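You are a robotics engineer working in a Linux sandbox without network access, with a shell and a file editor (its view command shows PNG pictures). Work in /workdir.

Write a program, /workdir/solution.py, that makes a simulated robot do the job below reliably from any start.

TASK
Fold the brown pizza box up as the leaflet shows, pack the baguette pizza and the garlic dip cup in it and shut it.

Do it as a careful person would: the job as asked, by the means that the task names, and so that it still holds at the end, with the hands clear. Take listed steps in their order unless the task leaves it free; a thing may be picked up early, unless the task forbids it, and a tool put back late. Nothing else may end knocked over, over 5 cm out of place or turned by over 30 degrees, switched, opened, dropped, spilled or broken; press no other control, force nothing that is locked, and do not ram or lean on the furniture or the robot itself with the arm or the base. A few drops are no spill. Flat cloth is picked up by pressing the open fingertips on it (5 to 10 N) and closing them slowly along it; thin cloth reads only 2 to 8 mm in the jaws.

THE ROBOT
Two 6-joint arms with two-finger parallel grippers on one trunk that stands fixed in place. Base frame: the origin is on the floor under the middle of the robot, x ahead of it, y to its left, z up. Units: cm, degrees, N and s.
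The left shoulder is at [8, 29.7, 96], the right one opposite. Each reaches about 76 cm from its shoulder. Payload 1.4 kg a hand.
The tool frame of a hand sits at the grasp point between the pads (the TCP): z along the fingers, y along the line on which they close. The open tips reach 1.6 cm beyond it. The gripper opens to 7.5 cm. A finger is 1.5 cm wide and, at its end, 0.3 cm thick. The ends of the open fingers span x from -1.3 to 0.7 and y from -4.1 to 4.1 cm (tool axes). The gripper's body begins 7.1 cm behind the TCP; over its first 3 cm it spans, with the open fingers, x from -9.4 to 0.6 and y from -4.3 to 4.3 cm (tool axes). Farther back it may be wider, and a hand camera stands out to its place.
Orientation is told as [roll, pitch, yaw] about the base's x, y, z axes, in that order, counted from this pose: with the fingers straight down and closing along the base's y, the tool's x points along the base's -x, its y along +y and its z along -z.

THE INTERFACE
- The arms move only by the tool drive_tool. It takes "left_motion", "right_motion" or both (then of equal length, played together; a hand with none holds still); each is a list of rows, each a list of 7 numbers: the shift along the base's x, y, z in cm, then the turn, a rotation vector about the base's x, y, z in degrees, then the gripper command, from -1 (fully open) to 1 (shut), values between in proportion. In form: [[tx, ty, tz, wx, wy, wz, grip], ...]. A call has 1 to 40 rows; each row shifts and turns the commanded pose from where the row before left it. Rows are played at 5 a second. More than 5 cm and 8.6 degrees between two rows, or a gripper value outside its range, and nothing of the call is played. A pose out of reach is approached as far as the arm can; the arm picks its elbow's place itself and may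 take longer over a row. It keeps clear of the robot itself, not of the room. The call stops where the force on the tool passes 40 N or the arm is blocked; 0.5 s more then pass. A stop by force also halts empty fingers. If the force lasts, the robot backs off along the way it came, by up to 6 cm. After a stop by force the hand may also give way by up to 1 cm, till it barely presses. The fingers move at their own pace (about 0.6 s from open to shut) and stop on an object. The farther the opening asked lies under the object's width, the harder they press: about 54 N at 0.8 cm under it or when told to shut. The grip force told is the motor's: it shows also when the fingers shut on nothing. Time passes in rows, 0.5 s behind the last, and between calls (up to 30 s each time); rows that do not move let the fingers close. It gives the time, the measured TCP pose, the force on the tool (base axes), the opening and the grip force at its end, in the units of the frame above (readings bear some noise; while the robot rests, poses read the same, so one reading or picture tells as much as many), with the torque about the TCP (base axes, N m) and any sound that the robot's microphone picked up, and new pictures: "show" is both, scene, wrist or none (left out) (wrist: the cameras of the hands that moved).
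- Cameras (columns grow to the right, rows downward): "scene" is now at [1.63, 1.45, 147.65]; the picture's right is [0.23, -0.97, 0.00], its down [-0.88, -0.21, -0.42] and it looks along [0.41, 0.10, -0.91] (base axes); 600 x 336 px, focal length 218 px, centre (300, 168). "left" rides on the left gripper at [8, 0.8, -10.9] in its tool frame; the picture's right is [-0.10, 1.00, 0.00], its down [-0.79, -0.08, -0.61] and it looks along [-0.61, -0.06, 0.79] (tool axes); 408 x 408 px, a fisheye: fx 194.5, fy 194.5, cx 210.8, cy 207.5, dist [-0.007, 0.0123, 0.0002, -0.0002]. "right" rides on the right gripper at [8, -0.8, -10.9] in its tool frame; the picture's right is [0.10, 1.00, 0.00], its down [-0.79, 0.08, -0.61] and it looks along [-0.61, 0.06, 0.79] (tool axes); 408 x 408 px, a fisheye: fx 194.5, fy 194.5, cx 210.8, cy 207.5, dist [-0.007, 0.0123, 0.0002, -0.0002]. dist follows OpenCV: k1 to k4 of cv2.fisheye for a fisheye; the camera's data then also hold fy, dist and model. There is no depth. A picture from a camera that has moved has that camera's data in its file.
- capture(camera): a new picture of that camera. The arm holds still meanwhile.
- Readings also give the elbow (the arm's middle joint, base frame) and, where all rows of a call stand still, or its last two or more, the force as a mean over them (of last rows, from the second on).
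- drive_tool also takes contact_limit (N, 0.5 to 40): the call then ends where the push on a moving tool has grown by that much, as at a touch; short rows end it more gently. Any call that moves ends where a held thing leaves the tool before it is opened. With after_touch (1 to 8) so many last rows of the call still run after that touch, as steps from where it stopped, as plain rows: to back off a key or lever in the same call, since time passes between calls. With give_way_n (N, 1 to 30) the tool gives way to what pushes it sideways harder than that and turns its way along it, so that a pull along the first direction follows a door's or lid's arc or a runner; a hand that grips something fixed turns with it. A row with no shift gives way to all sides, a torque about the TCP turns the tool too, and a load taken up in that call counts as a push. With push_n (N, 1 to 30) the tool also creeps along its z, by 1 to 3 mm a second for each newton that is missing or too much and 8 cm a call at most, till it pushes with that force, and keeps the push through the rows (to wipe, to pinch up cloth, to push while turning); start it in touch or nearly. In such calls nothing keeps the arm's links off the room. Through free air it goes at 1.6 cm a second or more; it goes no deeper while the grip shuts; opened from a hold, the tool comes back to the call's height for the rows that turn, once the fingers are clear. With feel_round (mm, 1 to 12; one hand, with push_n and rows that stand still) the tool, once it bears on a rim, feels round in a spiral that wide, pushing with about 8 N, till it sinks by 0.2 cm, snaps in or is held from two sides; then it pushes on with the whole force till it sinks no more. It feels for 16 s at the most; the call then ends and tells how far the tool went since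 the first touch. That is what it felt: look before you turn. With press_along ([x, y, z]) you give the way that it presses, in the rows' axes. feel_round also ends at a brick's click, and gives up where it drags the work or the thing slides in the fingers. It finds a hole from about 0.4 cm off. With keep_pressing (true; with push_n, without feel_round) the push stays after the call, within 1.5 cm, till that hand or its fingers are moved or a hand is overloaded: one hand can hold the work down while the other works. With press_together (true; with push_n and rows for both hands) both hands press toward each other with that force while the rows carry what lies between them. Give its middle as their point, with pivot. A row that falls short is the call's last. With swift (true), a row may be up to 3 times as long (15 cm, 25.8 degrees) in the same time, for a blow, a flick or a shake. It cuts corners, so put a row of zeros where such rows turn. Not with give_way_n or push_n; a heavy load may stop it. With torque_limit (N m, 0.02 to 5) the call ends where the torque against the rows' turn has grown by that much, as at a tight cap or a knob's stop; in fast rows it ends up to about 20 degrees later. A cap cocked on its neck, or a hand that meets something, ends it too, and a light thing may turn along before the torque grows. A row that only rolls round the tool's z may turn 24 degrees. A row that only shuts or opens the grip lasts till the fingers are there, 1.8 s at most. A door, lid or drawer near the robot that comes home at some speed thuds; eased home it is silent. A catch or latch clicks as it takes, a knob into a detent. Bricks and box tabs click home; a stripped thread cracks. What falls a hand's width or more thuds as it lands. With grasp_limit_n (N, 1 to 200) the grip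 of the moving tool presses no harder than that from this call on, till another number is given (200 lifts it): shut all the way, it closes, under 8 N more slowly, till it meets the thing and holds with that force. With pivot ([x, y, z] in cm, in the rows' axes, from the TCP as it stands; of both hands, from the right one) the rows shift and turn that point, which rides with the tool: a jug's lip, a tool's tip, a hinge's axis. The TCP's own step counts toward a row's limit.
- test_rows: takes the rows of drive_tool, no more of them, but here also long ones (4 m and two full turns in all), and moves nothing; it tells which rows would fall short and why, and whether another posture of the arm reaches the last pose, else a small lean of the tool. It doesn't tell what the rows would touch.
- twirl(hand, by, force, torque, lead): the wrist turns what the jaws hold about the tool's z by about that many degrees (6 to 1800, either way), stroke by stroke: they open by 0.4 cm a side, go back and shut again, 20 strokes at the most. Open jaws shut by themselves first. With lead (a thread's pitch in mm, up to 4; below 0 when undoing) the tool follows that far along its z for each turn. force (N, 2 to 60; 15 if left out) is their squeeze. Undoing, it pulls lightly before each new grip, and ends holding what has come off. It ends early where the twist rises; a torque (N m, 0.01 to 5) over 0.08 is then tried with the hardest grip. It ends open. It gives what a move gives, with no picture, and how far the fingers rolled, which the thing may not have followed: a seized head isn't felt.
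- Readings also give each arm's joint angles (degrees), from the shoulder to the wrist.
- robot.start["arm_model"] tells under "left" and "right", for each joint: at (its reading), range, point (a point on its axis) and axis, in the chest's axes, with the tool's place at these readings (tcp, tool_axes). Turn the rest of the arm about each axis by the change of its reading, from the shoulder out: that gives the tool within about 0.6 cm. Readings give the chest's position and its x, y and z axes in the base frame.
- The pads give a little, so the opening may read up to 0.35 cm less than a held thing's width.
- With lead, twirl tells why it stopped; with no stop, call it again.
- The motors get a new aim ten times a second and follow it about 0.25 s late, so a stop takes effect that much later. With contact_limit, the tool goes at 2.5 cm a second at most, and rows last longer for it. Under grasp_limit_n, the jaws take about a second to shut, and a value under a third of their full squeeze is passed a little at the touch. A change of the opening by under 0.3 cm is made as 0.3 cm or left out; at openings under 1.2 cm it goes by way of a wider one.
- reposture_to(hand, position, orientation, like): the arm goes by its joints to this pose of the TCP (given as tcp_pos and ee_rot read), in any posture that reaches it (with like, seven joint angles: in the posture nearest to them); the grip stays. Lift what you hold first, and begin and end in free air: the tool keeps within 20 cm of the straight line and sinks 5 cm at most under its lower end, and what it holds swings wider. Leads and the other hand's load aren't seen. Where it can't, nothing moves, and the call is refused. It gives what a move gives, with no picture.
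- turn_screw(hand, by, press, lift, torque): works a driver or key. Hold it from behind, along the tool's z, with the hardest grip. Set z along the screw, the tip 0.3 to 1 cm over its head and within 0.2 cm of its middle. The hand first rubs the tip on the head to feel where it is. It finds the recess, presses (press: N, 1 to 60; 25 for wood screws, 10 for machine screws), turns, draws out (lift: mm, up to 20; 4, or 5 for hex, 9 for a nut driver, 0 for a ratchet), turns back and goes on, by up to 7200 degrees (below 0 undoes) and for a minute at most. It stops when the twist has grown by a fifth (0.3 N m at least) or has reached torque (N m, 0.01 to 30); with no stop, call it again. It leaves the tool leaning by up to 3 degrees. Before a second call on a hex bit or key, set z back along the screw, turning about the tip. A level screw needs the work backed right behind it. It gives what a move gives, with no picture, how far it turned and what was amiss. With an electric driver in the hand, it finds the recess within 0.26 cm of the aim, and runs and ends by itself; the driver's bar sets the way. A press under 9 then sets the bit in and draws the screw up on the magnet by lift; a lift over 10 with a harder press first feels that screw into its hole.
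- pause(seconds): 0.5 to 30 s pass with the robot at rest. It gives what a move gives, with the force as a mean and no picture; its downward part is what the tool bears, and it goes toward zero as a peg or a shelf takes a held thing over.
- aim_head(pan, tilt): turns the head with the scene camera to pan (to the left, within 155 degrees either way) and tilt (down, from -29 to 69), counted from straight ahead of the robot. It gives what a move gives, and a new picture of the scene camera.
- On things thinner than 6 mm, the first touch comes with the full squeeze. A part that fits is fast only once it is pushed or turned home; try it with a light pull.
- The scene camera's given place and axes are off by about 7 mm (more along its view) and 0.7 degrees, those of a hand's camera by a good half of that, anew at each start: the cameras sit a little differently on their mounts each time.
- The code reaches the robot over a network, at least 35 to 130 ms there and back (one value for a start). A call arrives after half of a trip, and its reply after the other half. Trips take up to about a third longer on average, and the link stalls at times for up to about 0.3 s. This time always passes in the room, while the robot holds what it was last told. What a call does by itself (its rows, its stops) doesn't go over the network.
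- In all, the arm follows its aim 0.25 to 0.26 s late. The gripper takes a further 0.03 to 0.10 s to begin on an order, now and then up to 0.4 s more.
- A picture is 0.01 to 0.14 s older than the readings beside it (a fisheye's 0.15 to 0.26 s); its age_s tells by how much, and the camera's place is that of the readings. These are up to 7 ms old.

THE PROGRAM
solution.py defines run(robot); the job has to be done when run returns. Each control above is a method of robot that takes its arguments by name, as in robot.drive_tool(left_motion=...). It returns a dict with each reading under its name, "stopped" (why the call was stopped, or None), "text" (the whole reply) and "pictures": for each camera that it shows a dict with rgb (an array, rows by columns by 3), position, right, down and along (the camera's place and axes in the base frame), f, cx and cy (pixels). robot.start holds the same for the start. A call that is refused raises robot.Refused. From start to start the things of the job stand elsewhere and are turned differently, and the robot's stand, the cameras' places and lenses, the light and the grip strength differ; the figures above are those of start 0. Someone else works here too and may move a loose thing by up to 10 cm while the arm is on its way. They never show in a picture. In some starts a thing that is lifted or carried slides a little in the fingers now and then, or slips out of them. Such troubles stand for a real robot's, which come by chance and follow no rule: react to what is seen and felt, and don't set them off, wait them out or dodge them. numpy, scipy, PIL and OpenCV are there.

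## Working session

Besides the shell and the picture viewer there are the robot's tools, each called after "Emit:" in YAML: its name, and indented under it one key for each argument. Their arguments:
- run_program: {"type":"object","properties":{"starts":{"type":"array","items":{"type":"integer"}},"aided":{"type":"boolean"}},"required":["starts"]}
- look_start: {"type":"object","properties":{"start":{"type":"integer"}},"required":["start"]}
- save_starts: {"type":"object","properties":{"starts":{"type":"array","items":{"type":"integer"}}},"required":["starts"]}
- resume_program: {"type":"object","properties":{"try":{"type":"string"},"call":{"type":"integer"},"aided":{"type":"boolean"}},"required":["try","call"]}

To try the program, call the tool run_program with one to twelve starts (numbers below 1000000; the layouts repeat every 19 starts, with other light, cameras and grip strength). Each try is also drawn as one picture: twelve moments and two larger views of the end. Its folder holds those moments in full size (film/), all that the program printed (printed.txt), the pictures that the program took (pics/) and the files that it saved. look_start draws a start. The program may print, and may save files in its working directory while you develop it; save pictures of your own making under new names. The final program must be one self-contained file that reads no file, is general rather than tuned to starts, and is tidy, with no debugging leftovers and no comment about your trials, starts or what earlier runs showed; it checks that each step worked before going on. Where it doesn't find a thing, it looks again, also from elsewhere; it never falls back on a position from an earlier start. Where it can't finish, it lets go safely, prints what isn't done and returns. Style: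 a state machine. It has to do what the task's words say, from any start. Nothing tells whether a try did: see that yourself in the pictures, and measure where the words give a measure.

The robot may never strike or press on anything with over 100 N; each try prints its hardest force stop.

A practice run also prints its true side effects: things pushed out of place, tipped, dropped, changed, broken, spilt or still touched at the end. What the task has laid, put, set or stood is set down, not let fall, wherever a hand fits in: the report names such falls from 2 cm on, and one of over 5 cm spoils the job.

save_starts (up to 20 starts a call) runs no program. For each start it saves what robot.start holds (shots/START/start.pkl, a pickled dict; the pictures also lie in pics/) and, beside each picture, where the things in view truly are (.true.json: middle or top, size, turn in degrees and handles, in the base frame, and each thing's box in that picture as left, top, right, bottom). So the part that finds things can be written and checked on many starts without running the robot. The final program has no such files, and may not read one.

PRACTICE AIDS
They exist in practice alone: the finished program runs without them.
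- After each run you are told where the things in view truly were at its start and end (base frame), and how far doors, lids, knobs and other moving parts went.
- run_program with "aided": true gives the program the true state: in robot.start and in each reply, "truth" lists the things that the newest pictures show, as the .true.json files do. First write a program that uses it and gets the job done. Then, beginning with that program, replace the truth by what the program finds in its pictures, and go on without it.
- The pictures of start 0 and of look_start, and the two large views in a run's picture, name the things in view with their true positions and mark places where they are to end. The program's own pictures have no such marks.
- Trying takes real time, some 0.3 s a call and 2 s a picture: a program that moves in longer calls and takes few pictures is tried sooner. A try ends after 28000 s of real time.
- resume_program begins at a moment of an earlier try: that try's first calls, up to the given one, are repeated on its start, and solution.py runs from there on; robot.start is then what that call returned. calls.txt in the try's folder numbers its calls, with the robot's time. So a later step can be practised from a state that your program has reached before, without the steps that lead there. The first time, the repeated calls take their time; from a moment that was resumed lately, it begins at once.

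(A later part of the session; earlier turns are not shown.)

```bash
cd /workdir && cat src/a_head.py src/c_box.py src/g_fold.py src/j_lid.py
```

```text
"""Folds the pizza box, packs the baguette and the dip cup, and shuts the lid.

Lengths are in cm, angles in degrees, forces in N. A pose is a 4x4 matrix.
The box's frame: u across the box, v from the front wall to the lid, z up from the table.
"""
from collections import Counter, namedtuple
from contextlib import suppress
from functools import cache, cached_property

import cv2
import numpy as np
from scipy.ndimage import map_coordinates
from scipy.spatial.distance import cdist
from scipy.spatial.transform import Rotation

HANDS = ('left', 'right')
X, Y, Z = np.eye(3)


def turn(axis, degrees):
    axis = np.asarray(axis, float)
    x, y, z = axis / np.linalg.norm(axis)
    K = np.array([[0, -z, y], [z, 0, -x], [-y, x, 0]])
    return np.eye(3) + sin(degrees) * K + (1 - cos(degrees)) * K @ K


def sin(degrees):
    return np.sin(np.radians(degrees))


def cos(degrees):
    return np.cos(np.radians(degrees))


def atan(y, x):
    return np.degrees(np.arctan2(y, x))


def unit(v):
    return v / (np.linalg.norm(v, axis=-1, keepdims=True) + 1e-12)


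def cross(a, b):
    return np.array([a[1] * b[2] - a[2] * b[1], a[2] * b[0] - a[0] * b[2], a[0] * b[1] - a[1] * b[0]])


def frame(R, p):
    T = np.eye(4)
    T[:3, :3], T[:3, 3] = R, p
    return T


def inverse(T):
    return frame(T[:3, :3].T, -T[:3, :3].T @ T[:3, 3])


def place(T, points):
    return np.asarray(points, float) @ T[:3, :3].T + T[:3, 3]


def nudge(x):
    """The small move of a rotation vector x[:3] and a shift x[3:]."""
    return frame(Rotation.from_rotvec(x[:3], degrees=True).as_matrix(), x[3:6])


def step_between(A, B):
    """Shift and rotation vector, in the outer axes, that lead from pose A to pose B."""
    return np.r_[B[:3, 3] - A[:3, 3], Rotation.from_matrix(B[:3, :3] @ A[:3, :3].T).as_rotvec(degrees=True)]


def apart(A, B):
    """Distance and angle between two poses."""
    step = step_between(A, B)
    return np.linalg.norm(step[:3]), np.linalg.norm(step[3:])

# ---------------------------------------------------------------- the box and the bench

CARD = .3
NOTHING = np.zeros((0, 4))
Panel = namedtuple('Panel', 'parent crease axis outline')


def _mirrored(points):
    return [(-u, v) for u, v in points[::-1]]


def _whole(half):
    return half + _mirrored(half)


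def _cut_pattern():
    """Each panel with its parent, a point on its crease, the axis of its fold and its outline in the flat blank."""
    panels = {
        'base': Panel(None, None, None, _whole([(9.05, -9.55), (9.05, 9.55)])),
        'front': Panel('base', (0, -9.55), (-1, 0), _whole([(9.05, -13.87), (9.05, -9.55)])),
        'top': Panel('front', (0, -13.87), (-1, 0), _whole([(8.7, -14.55), (8.7, -13.87)])),
        'inner': Panel('top', (0, -14.55), (-1, 0), _whole(
            [(3.3, -18.53), (3.6, -18.83), (6.4, -18.83), (6.7, -18.53), (8.4, -18.53), (8.7, -14.55)])),
        'back': Panel('base', (0, 9.55), (1, 0), _whole([(9.05, 9.55), (9.05, 13.87)])),
        'lid': Panel('back', (0, 13.87), (1, 0), _whole([(8.58, 13.87), (8.58, 32.)])),
        'flap': Panel('lid', (0, 32.), (1, 0), _whole([(7.95, 32.), (6.85, 35.35)]))}
    for s, tag in ((1, '+'), (-1, '-')):
        put = list if s > 0 else _mirrored
        panels['side' + tag] = Panel('base', (9.05 * s, 0), (0, -s), put(
            [(9.05, -9.22), (13.35, -9.22), (13.35, 9.22), (9.05, 9.22)]))
        panels['fear' + tag] = Panel('side' + tag, (0, -9.22), (-1, 0), put(
            [(9.33, -14.67), (12.1, -14.67), (13.08, -12.7), (13.08, -9.22), (9.33, -9.22)]))
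        panels['bear' + tag] = Panel('side' + tag, (0, 9.22), (1, 0), put(
            [(9.33, 9.22), (13.08, 9.22), (13.08, 12.2), (12.1, 14.09), (9.33, 14.09)]))
        panels['wing' + tag] = Panel('lid', (8.58 * s, 0), (0, -s), put(
            [(8.58, 14.4), (9.8, 15.05), (10.8, 16.2), (11.93, 18.25), (11.93, 29.85), (8.58, 31.2)]))
    return panels


PANELS = _cut_pattern()
HINGES = [name for name in PANELS if name != 'base']
EARS = ('fear+', 'fear-', 'bear+', 'bear-')
FRONT = ('front', 'top', 'inner', 'fear+', 'fear-')
LID = ('back', 'lid', 'flap', 'wing+', 'wing-')


def panel_frames(angles):
    """For each panel the move from the flat blank to its folded place, in the box's frame."""
    frames = {'base': np.eye(4)}
    for name in HINGES:
        panel = PANELS[name]
        R, at = turn([*panel.axis, 0], angles[name]), np.array([*panel.crease, CARD / 2])
        frames[name] = frames[panel.parent] @ frame(R, at - R @ at)
    return frames


def _along_rim(outline, pitch, margin):
    """Points along a panel's outline, each with the outward direction."""
    rim = np.array(outline, float)
    for a, b in zip(rim, np.roll(rim, -1, 0)):
        length, along = np.linalg.norm(b - a), unit(b - a)
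        outward = np.array([along[1], -along[0]])
        outward *= -1 if cv2.pointPolygonTest(np.float32(rim), tuple((a + b) / 2 + .05 * outward), False) > 0 else 1
        for t in np.arange(margin, length - margin, pitch):
            yield a + t * along, outward


def _scatter(outline, pitch=1.2):
    """Points over a panel's mid-plane and along its rim."""
    points = [point for point, _ in _along_rim(outline, pitch, 0)]
    (u0, v0), (u1, v1) = np.min(outline, 0), np.max(outline, 0)
    points += [(u, v) for u in np.arange(u0, u1, pitch) for v in np.arange(v0, v1, pitch)
               if cv2.pointPolygonTest(np.float32(outline), (u, v), True) > .4]
    return np.c_[points, np.full(len(points), CARD / 2)]


def _panel_map():
    """The flat blank drawn at 20 cells a cm; each cell holds its panel's number."""
    cells = np.full((1600, 1600), -1, np.int32)
    for k, panel in enumerate(PANELS.values()):
        cv2.fillPoly(cells, [np.int32(np.round(np.array(panel.outline) * 20 + 800))], k)
    return cells


SCATTER = {name: _scatter(panel.outline) for name, panel in PANELS.items()}
PANEL_MAP = _panel_map()


def panel_at(points):
    cells = np.clip(np.round(points[..., :2] * 20 + 800), 0, 1599).astype(int)
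    return PANEL_MAP[cells[..., 1], cells[..., 0]]


def ears_of(side):
    return [ear for ear in EARS if PANELS[ear].parent == side]


def over_floor(box, pose):
    return abs((inverse(box) @ pose)[:2, 3]).max() < 9


class Scene:
    """What is known of the bench and the things on it."""

    def __init__(self):
        self.table = 74.
        self.box = None
        self.angles = dict.fromkeys(HINGES, 0.)
        self.front_edge = self.right_edge = None
        self.clutter = NOTHING
        self.food, self.packed = {}, set()

    def loose(self):
        return [name for name in sorted(self.food) if name not in self.packed]

    def within_edges(self, points):
        """How far these points lie within the table's edges."""
        return (np.atleast_2d(points)[:, :2] - [self.front_edge, self.right_edge]).min()

    def opened(self):
        """How far the back wall and the lid are bent together; shut, it is 180."""
        return self.angles['back'] + self.angles['lid']

    def box_points(self, without=()):
        frames = panel_frames(self.angles)
        return np.vstack([place(frames[name], SCATTER[name]) for name in PANELS if name not in without])

    def box_balls(self, without=()):
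        """Spheres over the parts of the box that stand off the table."""
        points = self.box_points(without)
        points = points[points[:, 2] > .7]
        return np.c_[place(self.box, points), np.full(len(points), CARD / 2)]

    def lid_balls(self, *openings):
        """Spheres over the lid as it stands when opened by each of these angles."""
        points = np.vstack([place(frames[name], SCATTER[name][::2]) for opened in openings for name in LID[1:]
                            for frames in [panel_frames({**self.angles, 'back': min(opened, 90), 'lid': max(opened - 90, 0)})]])
        return np.c_[place(self.box, points), np.full(len(points), .3)]

    def food_balls(self, without=()):
        balls = [placed_balls(pose, FOOD[name].balls) for name, pose in self.food.items() if name not in without]
        return np.vstack([NOTHING, *balls])

    def obstacles(self, without=()):
        return np.vstack([self.box_balls(without), self.food_balls(without), self.clutter])


Food = namedtuple('Food', 'length width height grip squeeze coloured balls')
FOOD = {'baguette': Food(length=15., width=5.2, height=2.6, grip=4.3, squeeze=3., coloured=(1.9, 2.6),
                         balls=np.array([(x, y, 1.3, 1.5) for x in np.linspace(-6, 6, 9) for y in (-1.2, 1.2)])),
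        'cup': Food(length=5.4, width=5.4, height=2.9, grip=4.8, squeeze=5., coloured=(2.8, 2.9),
                    balls=np.array([(1.4 * cos(a), 1.4 * sin(a), 1.8, 1.5) for a in range(0, 360, 60)]))}

# ---------------------------------------------------------------- creasing a flap that lies on the table

Flap = namedtuple('Flap', 'middle outward length spread panels')
FLAPS = {'inner': Flap((0, -14.2), (0, -1), 4.33, 1.9, ('top', 'inner')),
         'flap': Flap((0, 32.), (0, 1), 3.35, 3, ('flap',))}
for _s, _tag in ((1, '+'), (-1, '-')):
    FLAPS['side' + _tag] = Flap((9.05 * _s, 0), (_s, 0), 4.3, 3.5, ('side' + _tag,))
    FLAPS['wing' + _tag] = Flap((8.58 * _s, 23.5), (_s, 0), 3.35, 3, ('wing' + _tag,))


class Stroke:
    """One bend of a flap by one hand.

    The inner fingertip pins the card to the table behind the crease. The outer finger takes the
    flap's edge, and the hand leans inwards about the inner tip while the jaws close. A flat flap
    is lifted by friction alone, so it takes a few strokes, each from the bend that the last one left.
    """

    def __init__(self, box, flap, bend, goal, along, roll, flip, effort=1., most_lean=28.):
        self.length, self.bend, self.roll, self.flip, self.most_lean = flap.length, bend, roll, flip, most_lean
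        self.effort, self.choices = effort, (along, roll, flip, effort)
        self.out = box[:3, :3] @ [*flap.outward, 0]
        self.crease = place(box, [*flap.middle, CARD]) + along * cross(Z, self.out)
        self.flat = bend < 11
        stiff = bend < 4.5 and len(flap.panels) == 1
        self.inset = 1. if stiff else min(6.9 - self.length * cos(bend), self.length * (.8 if bend < 44 else 1.3))
        self.inset = min(self.inset, 2.3) if self.flat else self.inset
        self.lean, self.skew = (-atan(CARD, self.length + self.inset) if self.flat else 0.), 0.
        self.end = min(goal, 30. if stiff else 60. if bend < 18 else 110. if bend < 44 else
                       132. if self.inset < self.length + .5 else 180.)
        self.squeeze = 15. if stiff else 12.
        self.tip = self.crease - self.inset * self.out
        self.last = self.lean, self.start_width()

    def goal(self, lean, width, lift=0., down=0., inward=0., share=0., opening=None):
        """The hand with its inner tip `lift` over its place; the press acts at `share` of the way to the outer tip."""
        R = grip_axes(self.out, -lean - self.skew, self.roll, self.flip)
        across, at = self.flip * R[:, 1], self.tip + lift * Z
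        return Goal(frame(R, at + across * width / 2 - TIP * R[:, 2]), width if opening is None else opening,
                    -self.effort * (down * Z + inward * self.out), at + share * width * across)

    def anchor(self, pose, width):
        """Counts on from where the inner tip has come down; two tips down also tell the hand's true lean."""
        self.tip = place(pose, [0, -self.flip * width / 2, TIP])
        self.inset = (self.crease - self.tip) @ self.out
        if self.flat:
            self.skew = np.clip(atan(self.flip * pose[2, 1], 1) + atan(CARD, width), -3, 3)

    def feel(self, pose, width):
        """With the edge between the jaws, their width tells how far the inner tip is from the crease."""
        self.tip = place(pose, [0, -self.flip * width / 2, TIP])
        self.inset = width + .1 - self.length * cos(self.bend)

    def gain(self):
        """By how much more the flap should stay bent after the stroke."""
        return max(.6 * (self.end - 11) - self.bend, 0)

    def width_at(self, bend, lean):
        if bend - lean < 90:
            return self.length * cos(bend - lean) + self.inset * cos(lean) + CARD / 2 * sin(bend - lean)
        return (self.inset * sin(bend) + CARD) / sin(bend - lean)

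    def lean_at(self, bend):
        """The lean at which the flap's edge stays on the same spot of the outer pad."""
        leans = np.linspace(-5, 60, 131)
        overlap = self.length * sin(bend - leans) - self.inset * sin(leans)
        first = self.length * sin(self.bend - self.lean) - self.inset * sin(self.lean)
        return np.interp(-first, -overlap, leans)

    def start_width(self):
        return min(OPEN, self.width_at(self.bend, self.lean) + .9)

    def hover(self):
        return self.goal(self.lean, self.start_width(), lift=self.length * sin(self.bend) + 1.5)

    def landing(self):
        width = self.start_width()
        return [self.goal(self.lean, width, lift=1), self.goal(self.lean, width),
                self.goal(self.lean, width, down=18, share=.5 if self.flat else 0)]

    def taking(self):
        width = self.width_at(self.bend, self.lean)
        return [self.goal(self.lean, self.start_width(), down=23, inward=4, share=.25 * self.flat),
                self.goal(self.lean, width, down=23, inward=4, share=.25 * self.flat, opening=width - 1.2 * (self.bend < 35))]

    def bending(self):
        goals = []
        for bend in np.r_[[self.bend] * 3 * int(self.bend < 18), np.linspace(self.bend, self.end, 9)[1:]]:
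            lean = self.lean_at(bend) if self.bend < 44 else self.most_lean * min(1, (bend - self.bend) / 40)
            if lean > self.most_lean + 2 and self.bend < 18:
                break
            lean = min(lean, self.most_lean)
            width, over = self.width_at(bend, lean), np.clip((bend - 115) / 35, 0, 1)
            goals.append(self.goal(lean, width, down=26 - 3 * over, inward=(5.5 if self.flat else 4.5) * (1 - .5 * over),
                                   share=-.15 + .85 * over, opening=max(width - (1.3 if self.bend < 18 else .6), 0)))
            self.last, reached = (lean, width), bend
        self.end = reached
        return goals

    def outline(self):
        return [self.landing()[-1], *self.bending()[::-3], self.hover()]

    def leaving(self):
        """The tip keeps the card pinned until the flap has sprung back."""
        lean, width = self.last
        wide = min(OPEN, width + 4.5)
        opening = [self.goal(lean * (1 - .6 * t), width + (wide - width) * t, down=20) for t in (.25, .5, .75, 1, 1)]
        return opening + [self.goal(.4 * lean, wide), self.goal(.2 * lean, wide, lift=self.length + 1.5)]



# ---------------------------------------------------------------- the lid

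def lid_point(opened, along, off):
    """A point of the lid as (v, z), with the back wall and lid bent by `opened` in all; `off` counts inwards."""
    back = min(opened - np.clip(opened / 5, 0, 14), 90)
    hinge = np.array([9.55 + 4.32 * cos(back), CARD / 2 + 4.32 * sin(back)])
    return hinge + along * np.array([cos(opened), sin(opened)]) + off * np.array([-sin(opened), cos(opened)])


class LidLift:
    """Takes the flat lid by its flap and bends it up far enough to get behind it."""

    def __init__(self, scene, top, roll, flip):
        self.box, self.flap, self.top, self.roll, self.flip = scene.box, scene.angles['flap'], top, roll, flip
        self.rest = .45 * (top - 25)

    def goal(self, opened, width, back_off=0.):
        R = grip_axes(self.box[:3, 1], 90 - self.flap - opened * .85, self.roll, self.flip)
        tip = place(self.box, [0, *lid_point(opened, 18.13 + cos(self.flap), sin(self.flap))])
        return Goal(frame(R, tip - (TIP + back_off) * R[:, 2]), width)

    def hover(self):
        return self.goal(0, 4., 4)

    def lifting(self):
        return [self.goal(opened, 0.) for opened in np.linspace(0, self.top, 10)[1:]]

    def lowering(self):
        return [self.goal(opened, 0.) for opened in np.linspace(self.top, self.rest, 7)[1:]]

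    def leaving(self):
        return [self.goal(self.rest, 4.)] * 3 + [self.goal(self.rest, 4., 4)]

    def outline(self):
        return [self.hover(), *self.lifting()[::-3]]


class LidPush:
    """Shut fingers push the lid from behind, `u` off its middle; the hand's roll changes on the way."""
    ALONG, LOWEST = 13., 14.  # where it is pushed, and the least angle at which the fingers get behind it
    ROLLS = [((first, last), abs(first) / 120 + abs(last) / 70) for first in (-15, -28, -42) for last in (0, -12, -24)]

    def __init__(self, scene, end, u, rolls, flip):
        self.box, self.end, self.u, self.rolls, self.flip = scene.box, end, u, rolls, flip
        self.first = max(scene.opened() - max(scene.angles['lid'] - 14, 0) / 4, self.LOWEST)

    def goal(self, opened, push=0., aside=0., lift=0.):
        lean = np.interp(opened, [20, 60, 100, 160], [55, 52, 42, 26])
        along, off = np.interp(opened, [60, 160], [15.3, self.ALONG]), np.interp(opened + lean, [70, 110], [2.6, .3])
        v, z = lid_point(opened, along, -off)
        R = grip_axes(self.box[:3, 1], lean, np.interp(opened, [45, 120], self.rolls), self.flip)
        force = push * self.box[:3, :3] @ [0, -sin(opened), cos(opened)]
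        return tip_goal(R, place(self.box, [self.u, v + aside, max(z, .6) + lift]), force)

    def hover(self):
        return self.goal(self.first, aside=5, lift=2)

    def pushing(self):
        steps = int((self.end - self.first) / 6) + 3
        return [self.goal(self.first, aside=4)] + [self.goal(opened, 1.5) for opened in np.linspace(self.first, self.end, steps)]

    def leaving(self, rest):
        return [self.goal(opened) for opened in np.linspace(self.end - 6, rest, 6)] + [self.goal(rest, aside=5)]

    def outline(self):
        return [self.goal(self.first, aside=4), *[self.goal(opened) for opened in np.linspace(self.end, 60, 4)]]


class LidShut(LidPush):
    """Pushes the lid until it is ajar. The rear fingertip then keeps it down, while the front one
    reaches over its edge, bends the flap in and leads it behind the front wall.
    """
    LOWEST, AJAR, ENTERED = 24., 160., 173.
    LED = -7.8  # the v at which the fingertip leads the flap down
    HOME, SPRUNG = {'back': 89, 'lid': 92, 'flap': 86}, {'back': 48, 'lid': 52}

    def __init__(self, scene, u, rolls, flip):
        super().__init__(scene, self.AJAR, u, rolls, flip)

    def straddle(self, opened, front, pull=0., press=1.5, lift=0.):
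        """The rear fingertip on the lid and the front one at (v, z) = `front`."""
        rear = lid_point(opened, self.ALONG, -.3)
        span = front - rear
        R = grip_axes(self.box[:3, 1], atan(span[1], -span[0]), self.rolls[1], self.flip)
        middle, at = (place(self.box, [self.u, *point]) + lift * Z for point in (rear + span / 2, rear))
        return Goal(frame(R, middle - TIP * R[:, 2]), np.linalg.norm(span), pull * self.box[:3, 1] - press * Z, at)

    def reaching(self):
        along = [self.straddle(self.AJAR, lid_point(self.AJAR, self.ALONG + width, -.3 - .1 * width))
                 for width in np.arange(.8, 7.3, .8)]
        return along + [self.straddle(self.AJAR, lid_point(self.AJAR, 20.15, depth)) for depth in (0, 1, 1.9)]

    def leading(self, opened):
        return np.array([self.LED, lid_point(opened, 18.13, 0)[1] - 2])

    def bending(self):
        first, last = lid_point(self.AJAR, 20.15, 1.9), self.leading(165)
        return [self.straddle(self.AJAR + 5 * t, first + t * (last - first), 2.5 * t) for t in np.linspace(0, 1, 7)[1:]]

    def entering(self):
        return [self.straddle(opened, self.leading(opened), 2.5) for opened in np.linspace(165, self.ENTERED, 5)[1:]]

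    def pressing(self, press=10., lift=0.):
        return self.straddle(180, np.array([-9.9, 5.9]), 0, press, lift)

    def closing(self):
        return [self.straddle(174, np.array([-8.6, 5.3]), 1.5), self.straddle(175, np.array([-9.5, 5.8])),
                self.pressing(3), self.pressing()]

    def outline(self):
        return super().outline() + [self.reaching()[-1], self.entering()[-1], self.pressing()]
```

```bash
cd /workdir && cat src/f_moves.py && sed -n 1,200p src/m_work.py
```

```text
# ---------------------------------------------------------------- moving about

class Setback(Exception):
    """A step did not go as planned; the state machine looks again and retries."""


Option = namedtuple('Option', 'hand move cost')  # a move starts from hover(); outline() has goals that stand for all of it


def grip_axes(closing, lean=0., roll=0., flip=1):
    """Tool axes with the fingers down and closing along the level direction `closing`.

    The hand then rolls about that direction and leans towards it; `flip` picks the camera's side.
    """
    along = unit(np.asarray(closing, float))
    aside = cross(Z, along)
    return turn(aside, lean) @ turn(along, roll) @ np.array([flip * aside, flip * along, -Z]).T


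def lifted(pose, height):
    return frame(pose[:3, :3], pose[:3, 3] + height * Z)


def between(A, B, t):
    step = t * step_between(A, B)
    return frame(Rotation.from_rotvec(step[3:], degrees=True).as_matrix() @ A[:3, :3], A[:3, 3] + step[:3])


def hand_at(goal):
    return placed_balls(goal.pose, hand_balls(goal.width))


def taken_by(hand, goal):
    return np.vstack(arm_balls(hand, joints_of(hand, goal.pose), goal.width))


def swept(option):
    """Spheres over all that the arm takes up during a move."""
    return np.vstack([taken_by(option.hand, goal) for goal in option.move.outline()])


class Viewpoint:
    """The open hand's camera looks along `sight` at a target, just beyond the fingertips."""

    def __init__(self, target, distance, sight, yaw):
        R = turn(cross(-Z, sight) + 1e-6 * X, np.degrees(np.arccos(-sight[2]))) @ turn(Z, yaw) @ FINGERS_DOWN @ turn(Y, 10)
        self.pose = frame(R, target - distance * sight - R @ CAMERA_AT)

    def outline(self):
        return [Goal(self.pose, OPEN)]


class Mover:
    """Judges poses and takes a hand through free air."""
    PARKED = {'left': np.array([50., -10, 100, 70, 0, 0]), 'right': np.array([-50., -10, 100, 70, 0, 0])}
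    PACE = np.array([3, 3, 4, 6, 6, 8])  # joint steps of a route
    ARCHES = ((0, 0, 0), (0, 0, 3), (0, 0, 6), (5, 0, 4), (0, 5, 3), (0, 0, 10), (0, 9, 5), (8, 0, 10), (-8, 0, 10), (0, 14, 8),
              (0, 0, 15), (-6, 10, 14), (0, 0, 20), (-12, 0, 20), (-6, 0, 26))  # ahead, to the arm's own side and up

    def __init__(self, body, scene):
        self.body, self.scene = body, scene
        self.busy = set()

    def clearance(self, hand, q, width, obstacles):
        """Free space round the arm; the fingers may come down to the table."""
        balls = np.vstack(arm_balls(hand, q, width))
        bulky = balls[balls[:, 3] > 1]
        return min(gap(balls, obstacles), (bulky[:, 2] - bulky[:, 3]).min() - self.scene.table)

    def ease(self, hand, goals, obstacles, enough=-np.inf, snug=NOTHING):
        """How well the arm can do these goals: above 0 it can, and 1 is with room to spare.

        The fingers may come close to what is `snug`.
        """
        arm, worst = self.body.arms[hand], 1.
        for goal in goals:
            free = arm.command(goal.pose)
            loaded = free if goal.force is None else arm.command(goal.pose, goal.force, goal.at)
            worst = min(worst, (leeway(free) - 1) / 12, (leeway(loaded) - 1) / 12, (23 - abs(loaded - free).max()) / 3)
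            if worst > enough:
                q = joints_of(hand, goal.pose)
                worst = min(worst, (self.clearance(hand, q, goal.width, obstacles) - .3) / 1.5,
                            4 * gap(arm_balls(hand, q, goal.width)[0], snug),
                            body_gap(hand, free, goal.width) / 1.5, body_gap(hand, loaded, goal.width) / 1.5)
            if worst <= enough:
                break
        return worst

    def choose(self, options, obstacles, snug=NOTHING, least=0.):
        """The option with the most ease less its cost, or None where none can be done."""
        best, best_score = None, -np.inf
        taken = np.vstack([obstacles] + [self.body.balls(hand) + [0, 0, 0, 1] for hand in self.busy])
        for option in sorted(options, key=lambda option: option.cost):
            if 1 - option.cost <= best_score:
                break
            ease = self.ease(option.hand, option.move.outline(), taken, max(best_score + option.cost, least), snug)
            if ease > least and ease - option.cost > best_score:
                best, best_score = option, ease - option.cost
        return best

    def way(self, hand, pose):
        """How many steps the arm is from a pose."""
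        return abs((joints_of(hand, pose) - joints_of(hand, self.body.aim[hand])) / self.PACE).max()

    def _arches(self, hand, start, end):
        """Routes of joint angles from start to end, the lowest first."""
        for out, aside, rise in self.ARCHES:
            corners = [start]
            for q in (start, end) if rise else ():
                high = joints_of(hand, frame(np.eye(3), [out, aside * np.sign(SHOULDER[hand][1]), rise]) @ links_of(hand, q).tool)
                high[2], high[3] = max(high[2], FORE_BEND + 12), np.clip(high[3], -85, 85)
                corners.append(high)
            corners.append(end)
            yield [a + (b - a) * t for a, b in zip(corners, corners[1:])
                   for t in np.linspace(0, 1, int((abs(b - a) / self.PACE).max()) + 2)[1:]]

    def _route(self, hand, start, end, width, obstacles, wary):
        """The poses of the lowest arch that is clear. It may be as tight as its ends only near them, if that can be had."""
        @cache
        def margins(q):
            pose = links_of(hand, q).tool
            return pose, np.array([self.clearance(hand, q, width, obstacles), pose[2, 3] - self.scene.table,
                                   body_gap(hand, self.body.arms[hand].command(pose), width)])

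        def clear(q, room, growth):
            pose, has = margins(q)
            near_ends = [tight - .3 + growth * np.linalg.norm((pose - at)[:3, 3])
                         for at, tight in map(margins, (tuple(start), tuple(end)))]
            return (has >= np.min([(room, 6, .5 + wary), *near_ends], 0)).all()

        routes = [[tuple(q) for q in route] for route in self._arches(hand, start, end)]
        for room, growth in ((3, .4), (3, .1), (3, 0), (2, 0), (1.3, 0)):
            for route in routes:
                if all(clear(q, room, growth) for q in route):
                    return [margins(q)[0] for q in route]
        return None

    def travel(self, hand, pose, width=None, may_shoo=True):
        """Takes the hand through free air to a pose, moving the other arm aside if it is idle and in the way."""
        body, end = self.body, joints_of(hand, pose)
        may_shoo = may_shoo and other(hand) not in self.busy
        for attempt in range(4):
            obstacles = np.vstack([self.scene.obstacles(), body.balls(other(hand))])
            span = max(body.width(hand), width or 0)
            route = None
            if gap(np.vstack(arm_balls(hand, end, span)), body.balls(other(hand))) > (5 if may_shoo else .3):
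                route = self._route(hand, body.joints(hand), end, span, obstacles, attempt)
            if route is None and may_shoo:
                self.park(other(hand))
                may_shoo = False
                continue
            if route is None:
                raise Setback('no free way for the %s hand' % hand)
            if body.move(hand, *[Goal(step, width) for step in route], speed=4.5, spin=8.4, wait=2) and not body.strayed(hand):
                return
        raise Setback('the %s hand does not get to its place' % hand)

    def make_way(self, option):
        """Parks the other arm if it is idle and near to what this move takes up."""
        idle = other(option.hand)
        if idle not in self.busy and gap(swept(option), self.body.balls(idle)) < 5:
            self.park(idle)

    def park(self, hand):
        pose = links_of(hand, self.PARKED[hand]).tool
        if self.way(hand, pose) > 2:
            self.travel(hand, pose, may_shoo=False)


# ---------------------------------------------------------------- holding and sliding the box

def tip_goal(R, tip, force=None, width=0.):
    return Goal(frame(R, tip - TIP * R[:, 2]), width, force, tip)


class Press:
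    """The lowest edge of the shut fingertips bears with a force on a spot of the box."""

    def __init__(self, box, R, spot, force):
        self.box, self.R, self.spot, self.force = box, R, spot, force
        end = SHUT_FINGERS[:8] @ R.T
        self.edge = end[end[:, 2] < end[:, 2].min() + .15].mean(0)

    def goal(self, lift=0., force=None):
        return tip_goal(self.R, place(self.box, self.spot) - self.edge + lift * Z, force)

    def bearing(self, pose):
        """Where on the box a hand in this pose bears."""
        return place(inverse(self.box), place(pose, [0, 0, TIP]) + self.edge)

    def hover(self):
        return self.goal(6)

    def landing(self):
        return [self.goal(1), self.goal(), self.goal(force=self.force)]

    def leaving(self):
        return [self.goal(), self.hover()]

    def outline(self):
        return [self.hover(), self.landing()[-1]]


class Slide:
    """Both open fingertips press on the box's floor and draw it over the table.

    They can turn it only while it glides, so a short way with much turn is lengthened by loops.
    """
    PRESS, DRAG, LOOP = 17., .35, 1.5

    def __init__(self, start, end, spot, yaw, roll, spread):
        self.spread, self.grip = spread, frame(grip_axes(turn(Z, yaw) @ Y, 0, roll), [*spot, CARD])
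        shift, spin = apart(start, end)
        self.loops = min(int(np.ceil(max(.6 * spin - shift - 1.5, 0) / 9)), 3)
        lag = np.clip(step_between(start, end)[5], -3, 3)
        self.start, self.end = start @ self.grip, end @ self.grip @ frame(turn(self.grip[2, :3], lag), 0 * Z)

    def tips(self, t):
        phase = 360 * self.loops * t
        return frame(np.eye(3), self.LOOP * np.array([1 - cos(phase), sin(phase), 0])) @ between(self.start, self.end, t)

    def goal(self, t, press=0., drag=0., lift=0.):
        tips, way = lifted(self.tips(t), lift), (self.tips(t + .005) - self.tips(t - .005))[:3, 3] * 100
        return tip_goal(tips[:3, :3], tips[:3, 3], press * (drag * way / max(np.linalg.norm(way), 1) - Z), self.spread)

    def box_at(self, t):
        return self.tips(t) @ inverse(self.grip)

    def hover(self):
        return self.goal(0, lift=6.5)

    def landing(self):
        return [self.goal(0, lift=1), self.goal(0), self.goal(0, self.PRESS)]

    def drawing(self):
        return [self.goal(t, self.PRESS, self.DRAG) for t in np.linspace(0, 1, 9 + 12 * self.loops)]

    def leaving(self):
        return [self.goal(1, self.PRESS / 2), self.goal(1), self.goal(1, lift=6.5)]

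    def outline(self):
        return [self.hover(), *self.drawing()[::4], self.leaving()[-1]]


# ---------------------------------------------------------------- working by sight

def slanted(azimuth, slant):
    return np.array([sin(slant) * cos(azimuth), sin(slant) * sin(azimuth), -cos(slant)])


class Worker:
    """The skills that the steps of the job share: looking, holding, sliding the box and carrying food."""

    def __init__(self, robot):
        self.body, self.scene = Body(robot), Scene()
        self.sight, self.mover = Sight(self.body, self.scene), Mover(self.body, self.scene)
        self.holding = {}

    # Looking

    def look(self, camera):
        shot = self.sight.shoot(camera)
        return shot if self.sight.observe(shot) else None

    def sees_box(self, hand):
        return bool(self.look(hand) or self.look('scene'))

    def view(self, hands, target, distance, sights, yaws=range(-90, 91, 30)):
        """Takes a hand to where it sees the target along one of the sights, each given with its cost."""
        options = [Option(hand, view, cost + self.mover.way(hand, view.pose) / 60 + abs(yaw - np.mean(yaws)) / 400)
                   for sight, cost in sights for yaw in yaws for view in [Viewpoint(target, distance, sight, yaw)]
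                   for hand in hands if hand not in self.mover.busy and view.pose[2, 3] > self.scene.table + 5]
        option = self.mover.choose(options, self.scene.obstacles() + [0, 0, 0, 1.5])
        if option:
            self.mover.travel(option.hand, option.move.pose, OPEN)
        return option

    def inspect(self, *names, within=2., hands=HANDS):
        """Measures folds, from other places too if one picture leaves them in doubt."""
        used = []
        for _ in range(2 + len(names)):
            name = max(names, key=self.sight.spread)
            if self.sight.spread(name) < within:
                return
            target = place(self.scene.box @ panel_frames(self.scene.angles)[name], SCATTER[name].mean(0))
            sights = [-Z] + [slanted(azimuth, slant) for azimuth in range(0, 360, 45) for slant in (20, 40)]
            marks = np.array([self.sight.telling(target - 23 * sight, name) for sight in sights])
            repeats = np.array([sum(np.linalg.norm(sight - s) < .4 for n, s in used if n == name) for sight in sights])
            costs = 1 - marks / marks.max() + repeats / 2
            option = self.view(hands, target, 23, list(zip(sights, costs)))
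            if option is None:
                break
            used.append((name, option.move.pose[:3, :3] @ turn(Y, -10)[:, 2]))
            self.look(option.hand)
        if max(map(self.sight.spread, names)) > 2 * within:
            self.sight.may_bend(20, **{name: 1})
            raise Setback('cannot see how the %s stands' % name)

    def approach(self, option):
        """Goes to hover over the box and takes its bearings from there; tells whether the box is still in its place."""
        before, hand, goal = self.scene.box, option.hand, option.move.hover()
        self.mover.make_way(option)
        self.mover.travel(hand, goal.pose, goal.width)
        if not self.sees_box(hand):
            raise Setback('the box is not where it was')
        return self.near_enough(before, self.scene.box, 1.25)

    def spot_food(self, shot):
        """Notes the food that a picture of the whole bench shows in a new place."""
        scene, eye = self.scene, self.sight.camera(shot)[:3, 3]
        for name in set(FOOD) - (scene.packed & set(scene.food)):
            known = scene.food.get(name)
            pose = find_food(self.sight, shot, name, scene.table + CARD * (name in scene.packed))
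            if pose is None or known is not None and behind(shot.hiding, eye, place(pose, FOOD[name].balls[:, :3]), 1.5).any():
                continue
            if known is None or cdist(Layout.spine(name, known), Layout.spine(name, pose)).min(1).max() > 2:
                scene.food[name] = pose

    def find_closely(self, name):
        """Measures a food from above with a hand's camera."""
        for attempt in range(3):
            if attempt or name not in self.scene.food:
                self.scene.food.pop(name, None)
                for hand in HANDS:
                    self.mover.park(hand)
                self.body.aim_head(*HEAD_VIEWS[attempt])
                self.spot_food(self.sight.shoot('scene'))
            if name in self.scene.food:
                spot = self.scene.food[name][:3, 3]
                sights = [(-Z, 0)] + [(slanted(azimuth, slant), slant / 80)
                                      for azimuth in range(-90, 91, 45) for slant in (20, 40)]
                option = self.view(HANDS, spot, 25, sights)
                if option and self.see_food(option.hand, name) is not None:
                    return self.scene.food[name]
        raise Setback('the %s is not in sight' % name)

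    def see_food(self, hand, name, held=False):
        """Looks for a food round its last known pose."""
        scene, shot = self.scene, self.sight.shoot(hand)
        self.sight.observe(shot, span=0)
        near = scene.food[name]
        pose = find_food(self.sight, shot, name, near[2, 3] if held else scene.table + CARD * over_floor(scene.box, near), near)
        if pose is not None:
            ray = unit(pose[:3, 3] - self.sight.camera(shot)[:3, 3])
            away = unit(ray * [1, 1, 0])
            farther = (pose - near)[:3, 3] @ away
            if abs(farther) < 2:  # a flat view tells the distance badly
                pose[:3, 3] -= farther * max(1 - (ray[2] / .6) ** 2, 0) * away
            scene.food[name] = pose
        return pose

    # Holding the box

    def own_side(self, hand):
        """The ways from the box to this hand's end of it and to its shoulder."""
        box = self.scene.box
        return [(1 if hand == 'left' else -1) * box[:3, 1], unit((SHOULDER[hand] - box[:3, 3]) * [1, 1, 0])]

    def plan_hold(self, hand, spots, force, avoid, least, leans=(20, 35), without=()):
        """A way to hold the box down at one of the spots that keeps off the spheres `avoid`."""
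        presses = [(Press(self.scene.box, R, spot, force), cost + .1 * k)
                   for k, spot in enumerate(spots) for R, cost in free_axes(self.own_side(hand), leans)]
        options = [Option(hand, press, cost + max(3 - room, 0) / 2) for press, cost in presses
                   for room in [gap(taken_by(hand, press.landing()[-1]), avoid)] if room > .8]
        return self.mover.choose(options, self.scene.obstacles(without), least=least)

    def hold(self, option):
        """Puts a hand on the box; tells whether the box was still in its place for that."""
        hand, press = option.hand, option.move
        if not self.approach(option):
            return False
        press.box, self.holding[hand] = self.scene.box, press
        self.mover.busy.add(hand)
        self.body.move(hand, press.hover(), press.landing()[0], speed=2.5)
        if not self.body.move(hand, *press.landing()[1:], speed=.7, wait=1):
            raise Setback('the %s hand cannot hold the box down' % hand)
        if self.body.pose(hand)[2, 3] < press.goal().pose[2, 3] - 1.5:
            raise Setback('the %s hand has slipped off the box' % hand)
        return True

    def reseat(self, hand):
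        """Sets a holding hand down anew if it has come to rest beside its spot."""
        press = self.holding[hand]
        spot = press.spot
        for _ in range(2):
            off = (press.bearing(self.body.pose(hand)) - spot) * [1, 1, 0]
            if abs(off[1]) < .25:
                return
            self.body.move(hand, press.goal(), press.goal(1))
            press.spot = press.spot - off
            self.body.move(hand, *press.landing(), speed=.7, wait=1)

    def set_up(self, planner):
        """Plans a move with a hold, puts the one hand on the box and the other over its place; gives the move's option."""
        for _ in range(4):
            option, hold = self.planned(planner)
            if self.hold(hold) and self.approach(option):
                return option
            self.let_go()
        raise Setback('the box does not stay in its place')

    def let_go(self, hands=HANDS):
        for hand in filter(self.holding.get, hands):
            self.body.move(hand, *self.holding.pop(hand).leaving())
            self.mover.busy.discard(hand)

    # Placing the box

    def plan_slide(self, station):
        scene = self.scene
        aboard = np.vstack([scene.box_balls(), scene.food_balls(scene.loose())])
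        lid = scene.box_balls(set(PANELS) - set(LID))
        spots = [(0, 4), (0, 0), (3, 4), (-3, 4)]
        if scene.packed:
            spots = [(u, v) for u in (0, 3, -3, 5.5, -5.5) for v in (4, 0, -3, -5.5, 6)]
        slides = [(Slide(scene.box, station, (u, v), yaw, roll, spread),
                   abs(roll) / 60 + abs(v - 4) / 30 + abs(u) / 15 + (OPEN - spread) / 5)
                  for u, v in spots for yaw in range(-120, 121, 30) for roll in (0, 15, -15, 30) for spread in (OPEN, 3.5)]
        options = [Option(hand, slide, cost) for slide, cost in slides if gap(hand_at(slide.goal(0)), aboard) > .4
                   for hand in HANDS if all(gap(taken_by(hand, goal), lid) > 1.5 for goal in (slide.hover(), slide.goal(0)))]
        return self.mover.choose(options, np.vstack([scene.food_balls(scene.packed), scene.clutter]))

    @staticmethod
    def near_enough(box, station, slack=1.):
        shift, spin = apart(box, station)
        return shift < 1.2 * slack and spin < 3.5 * slack

    def slide(self, station):
        """Draws the box to a station, after taking the food out of its way."""
        for _ in range(4):
            shift, spin = apart(self.scene.box, station)
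            self.clear(station)
            if self.near_enough(self.scene.box, station):
                return
            option = self.plan_slide(station) or self.plan_slide(between(self.scene.box, station, .5))
            if option is None:
                raise Setback('cannot slide the box')
            hand, slide = option.hand, option.move
            if not self.approach(option):
                continue
            slide.start = self.scene.box @ slide.grip
            self.body.move(hand, slide.landing()[0], speed=2.5)
```

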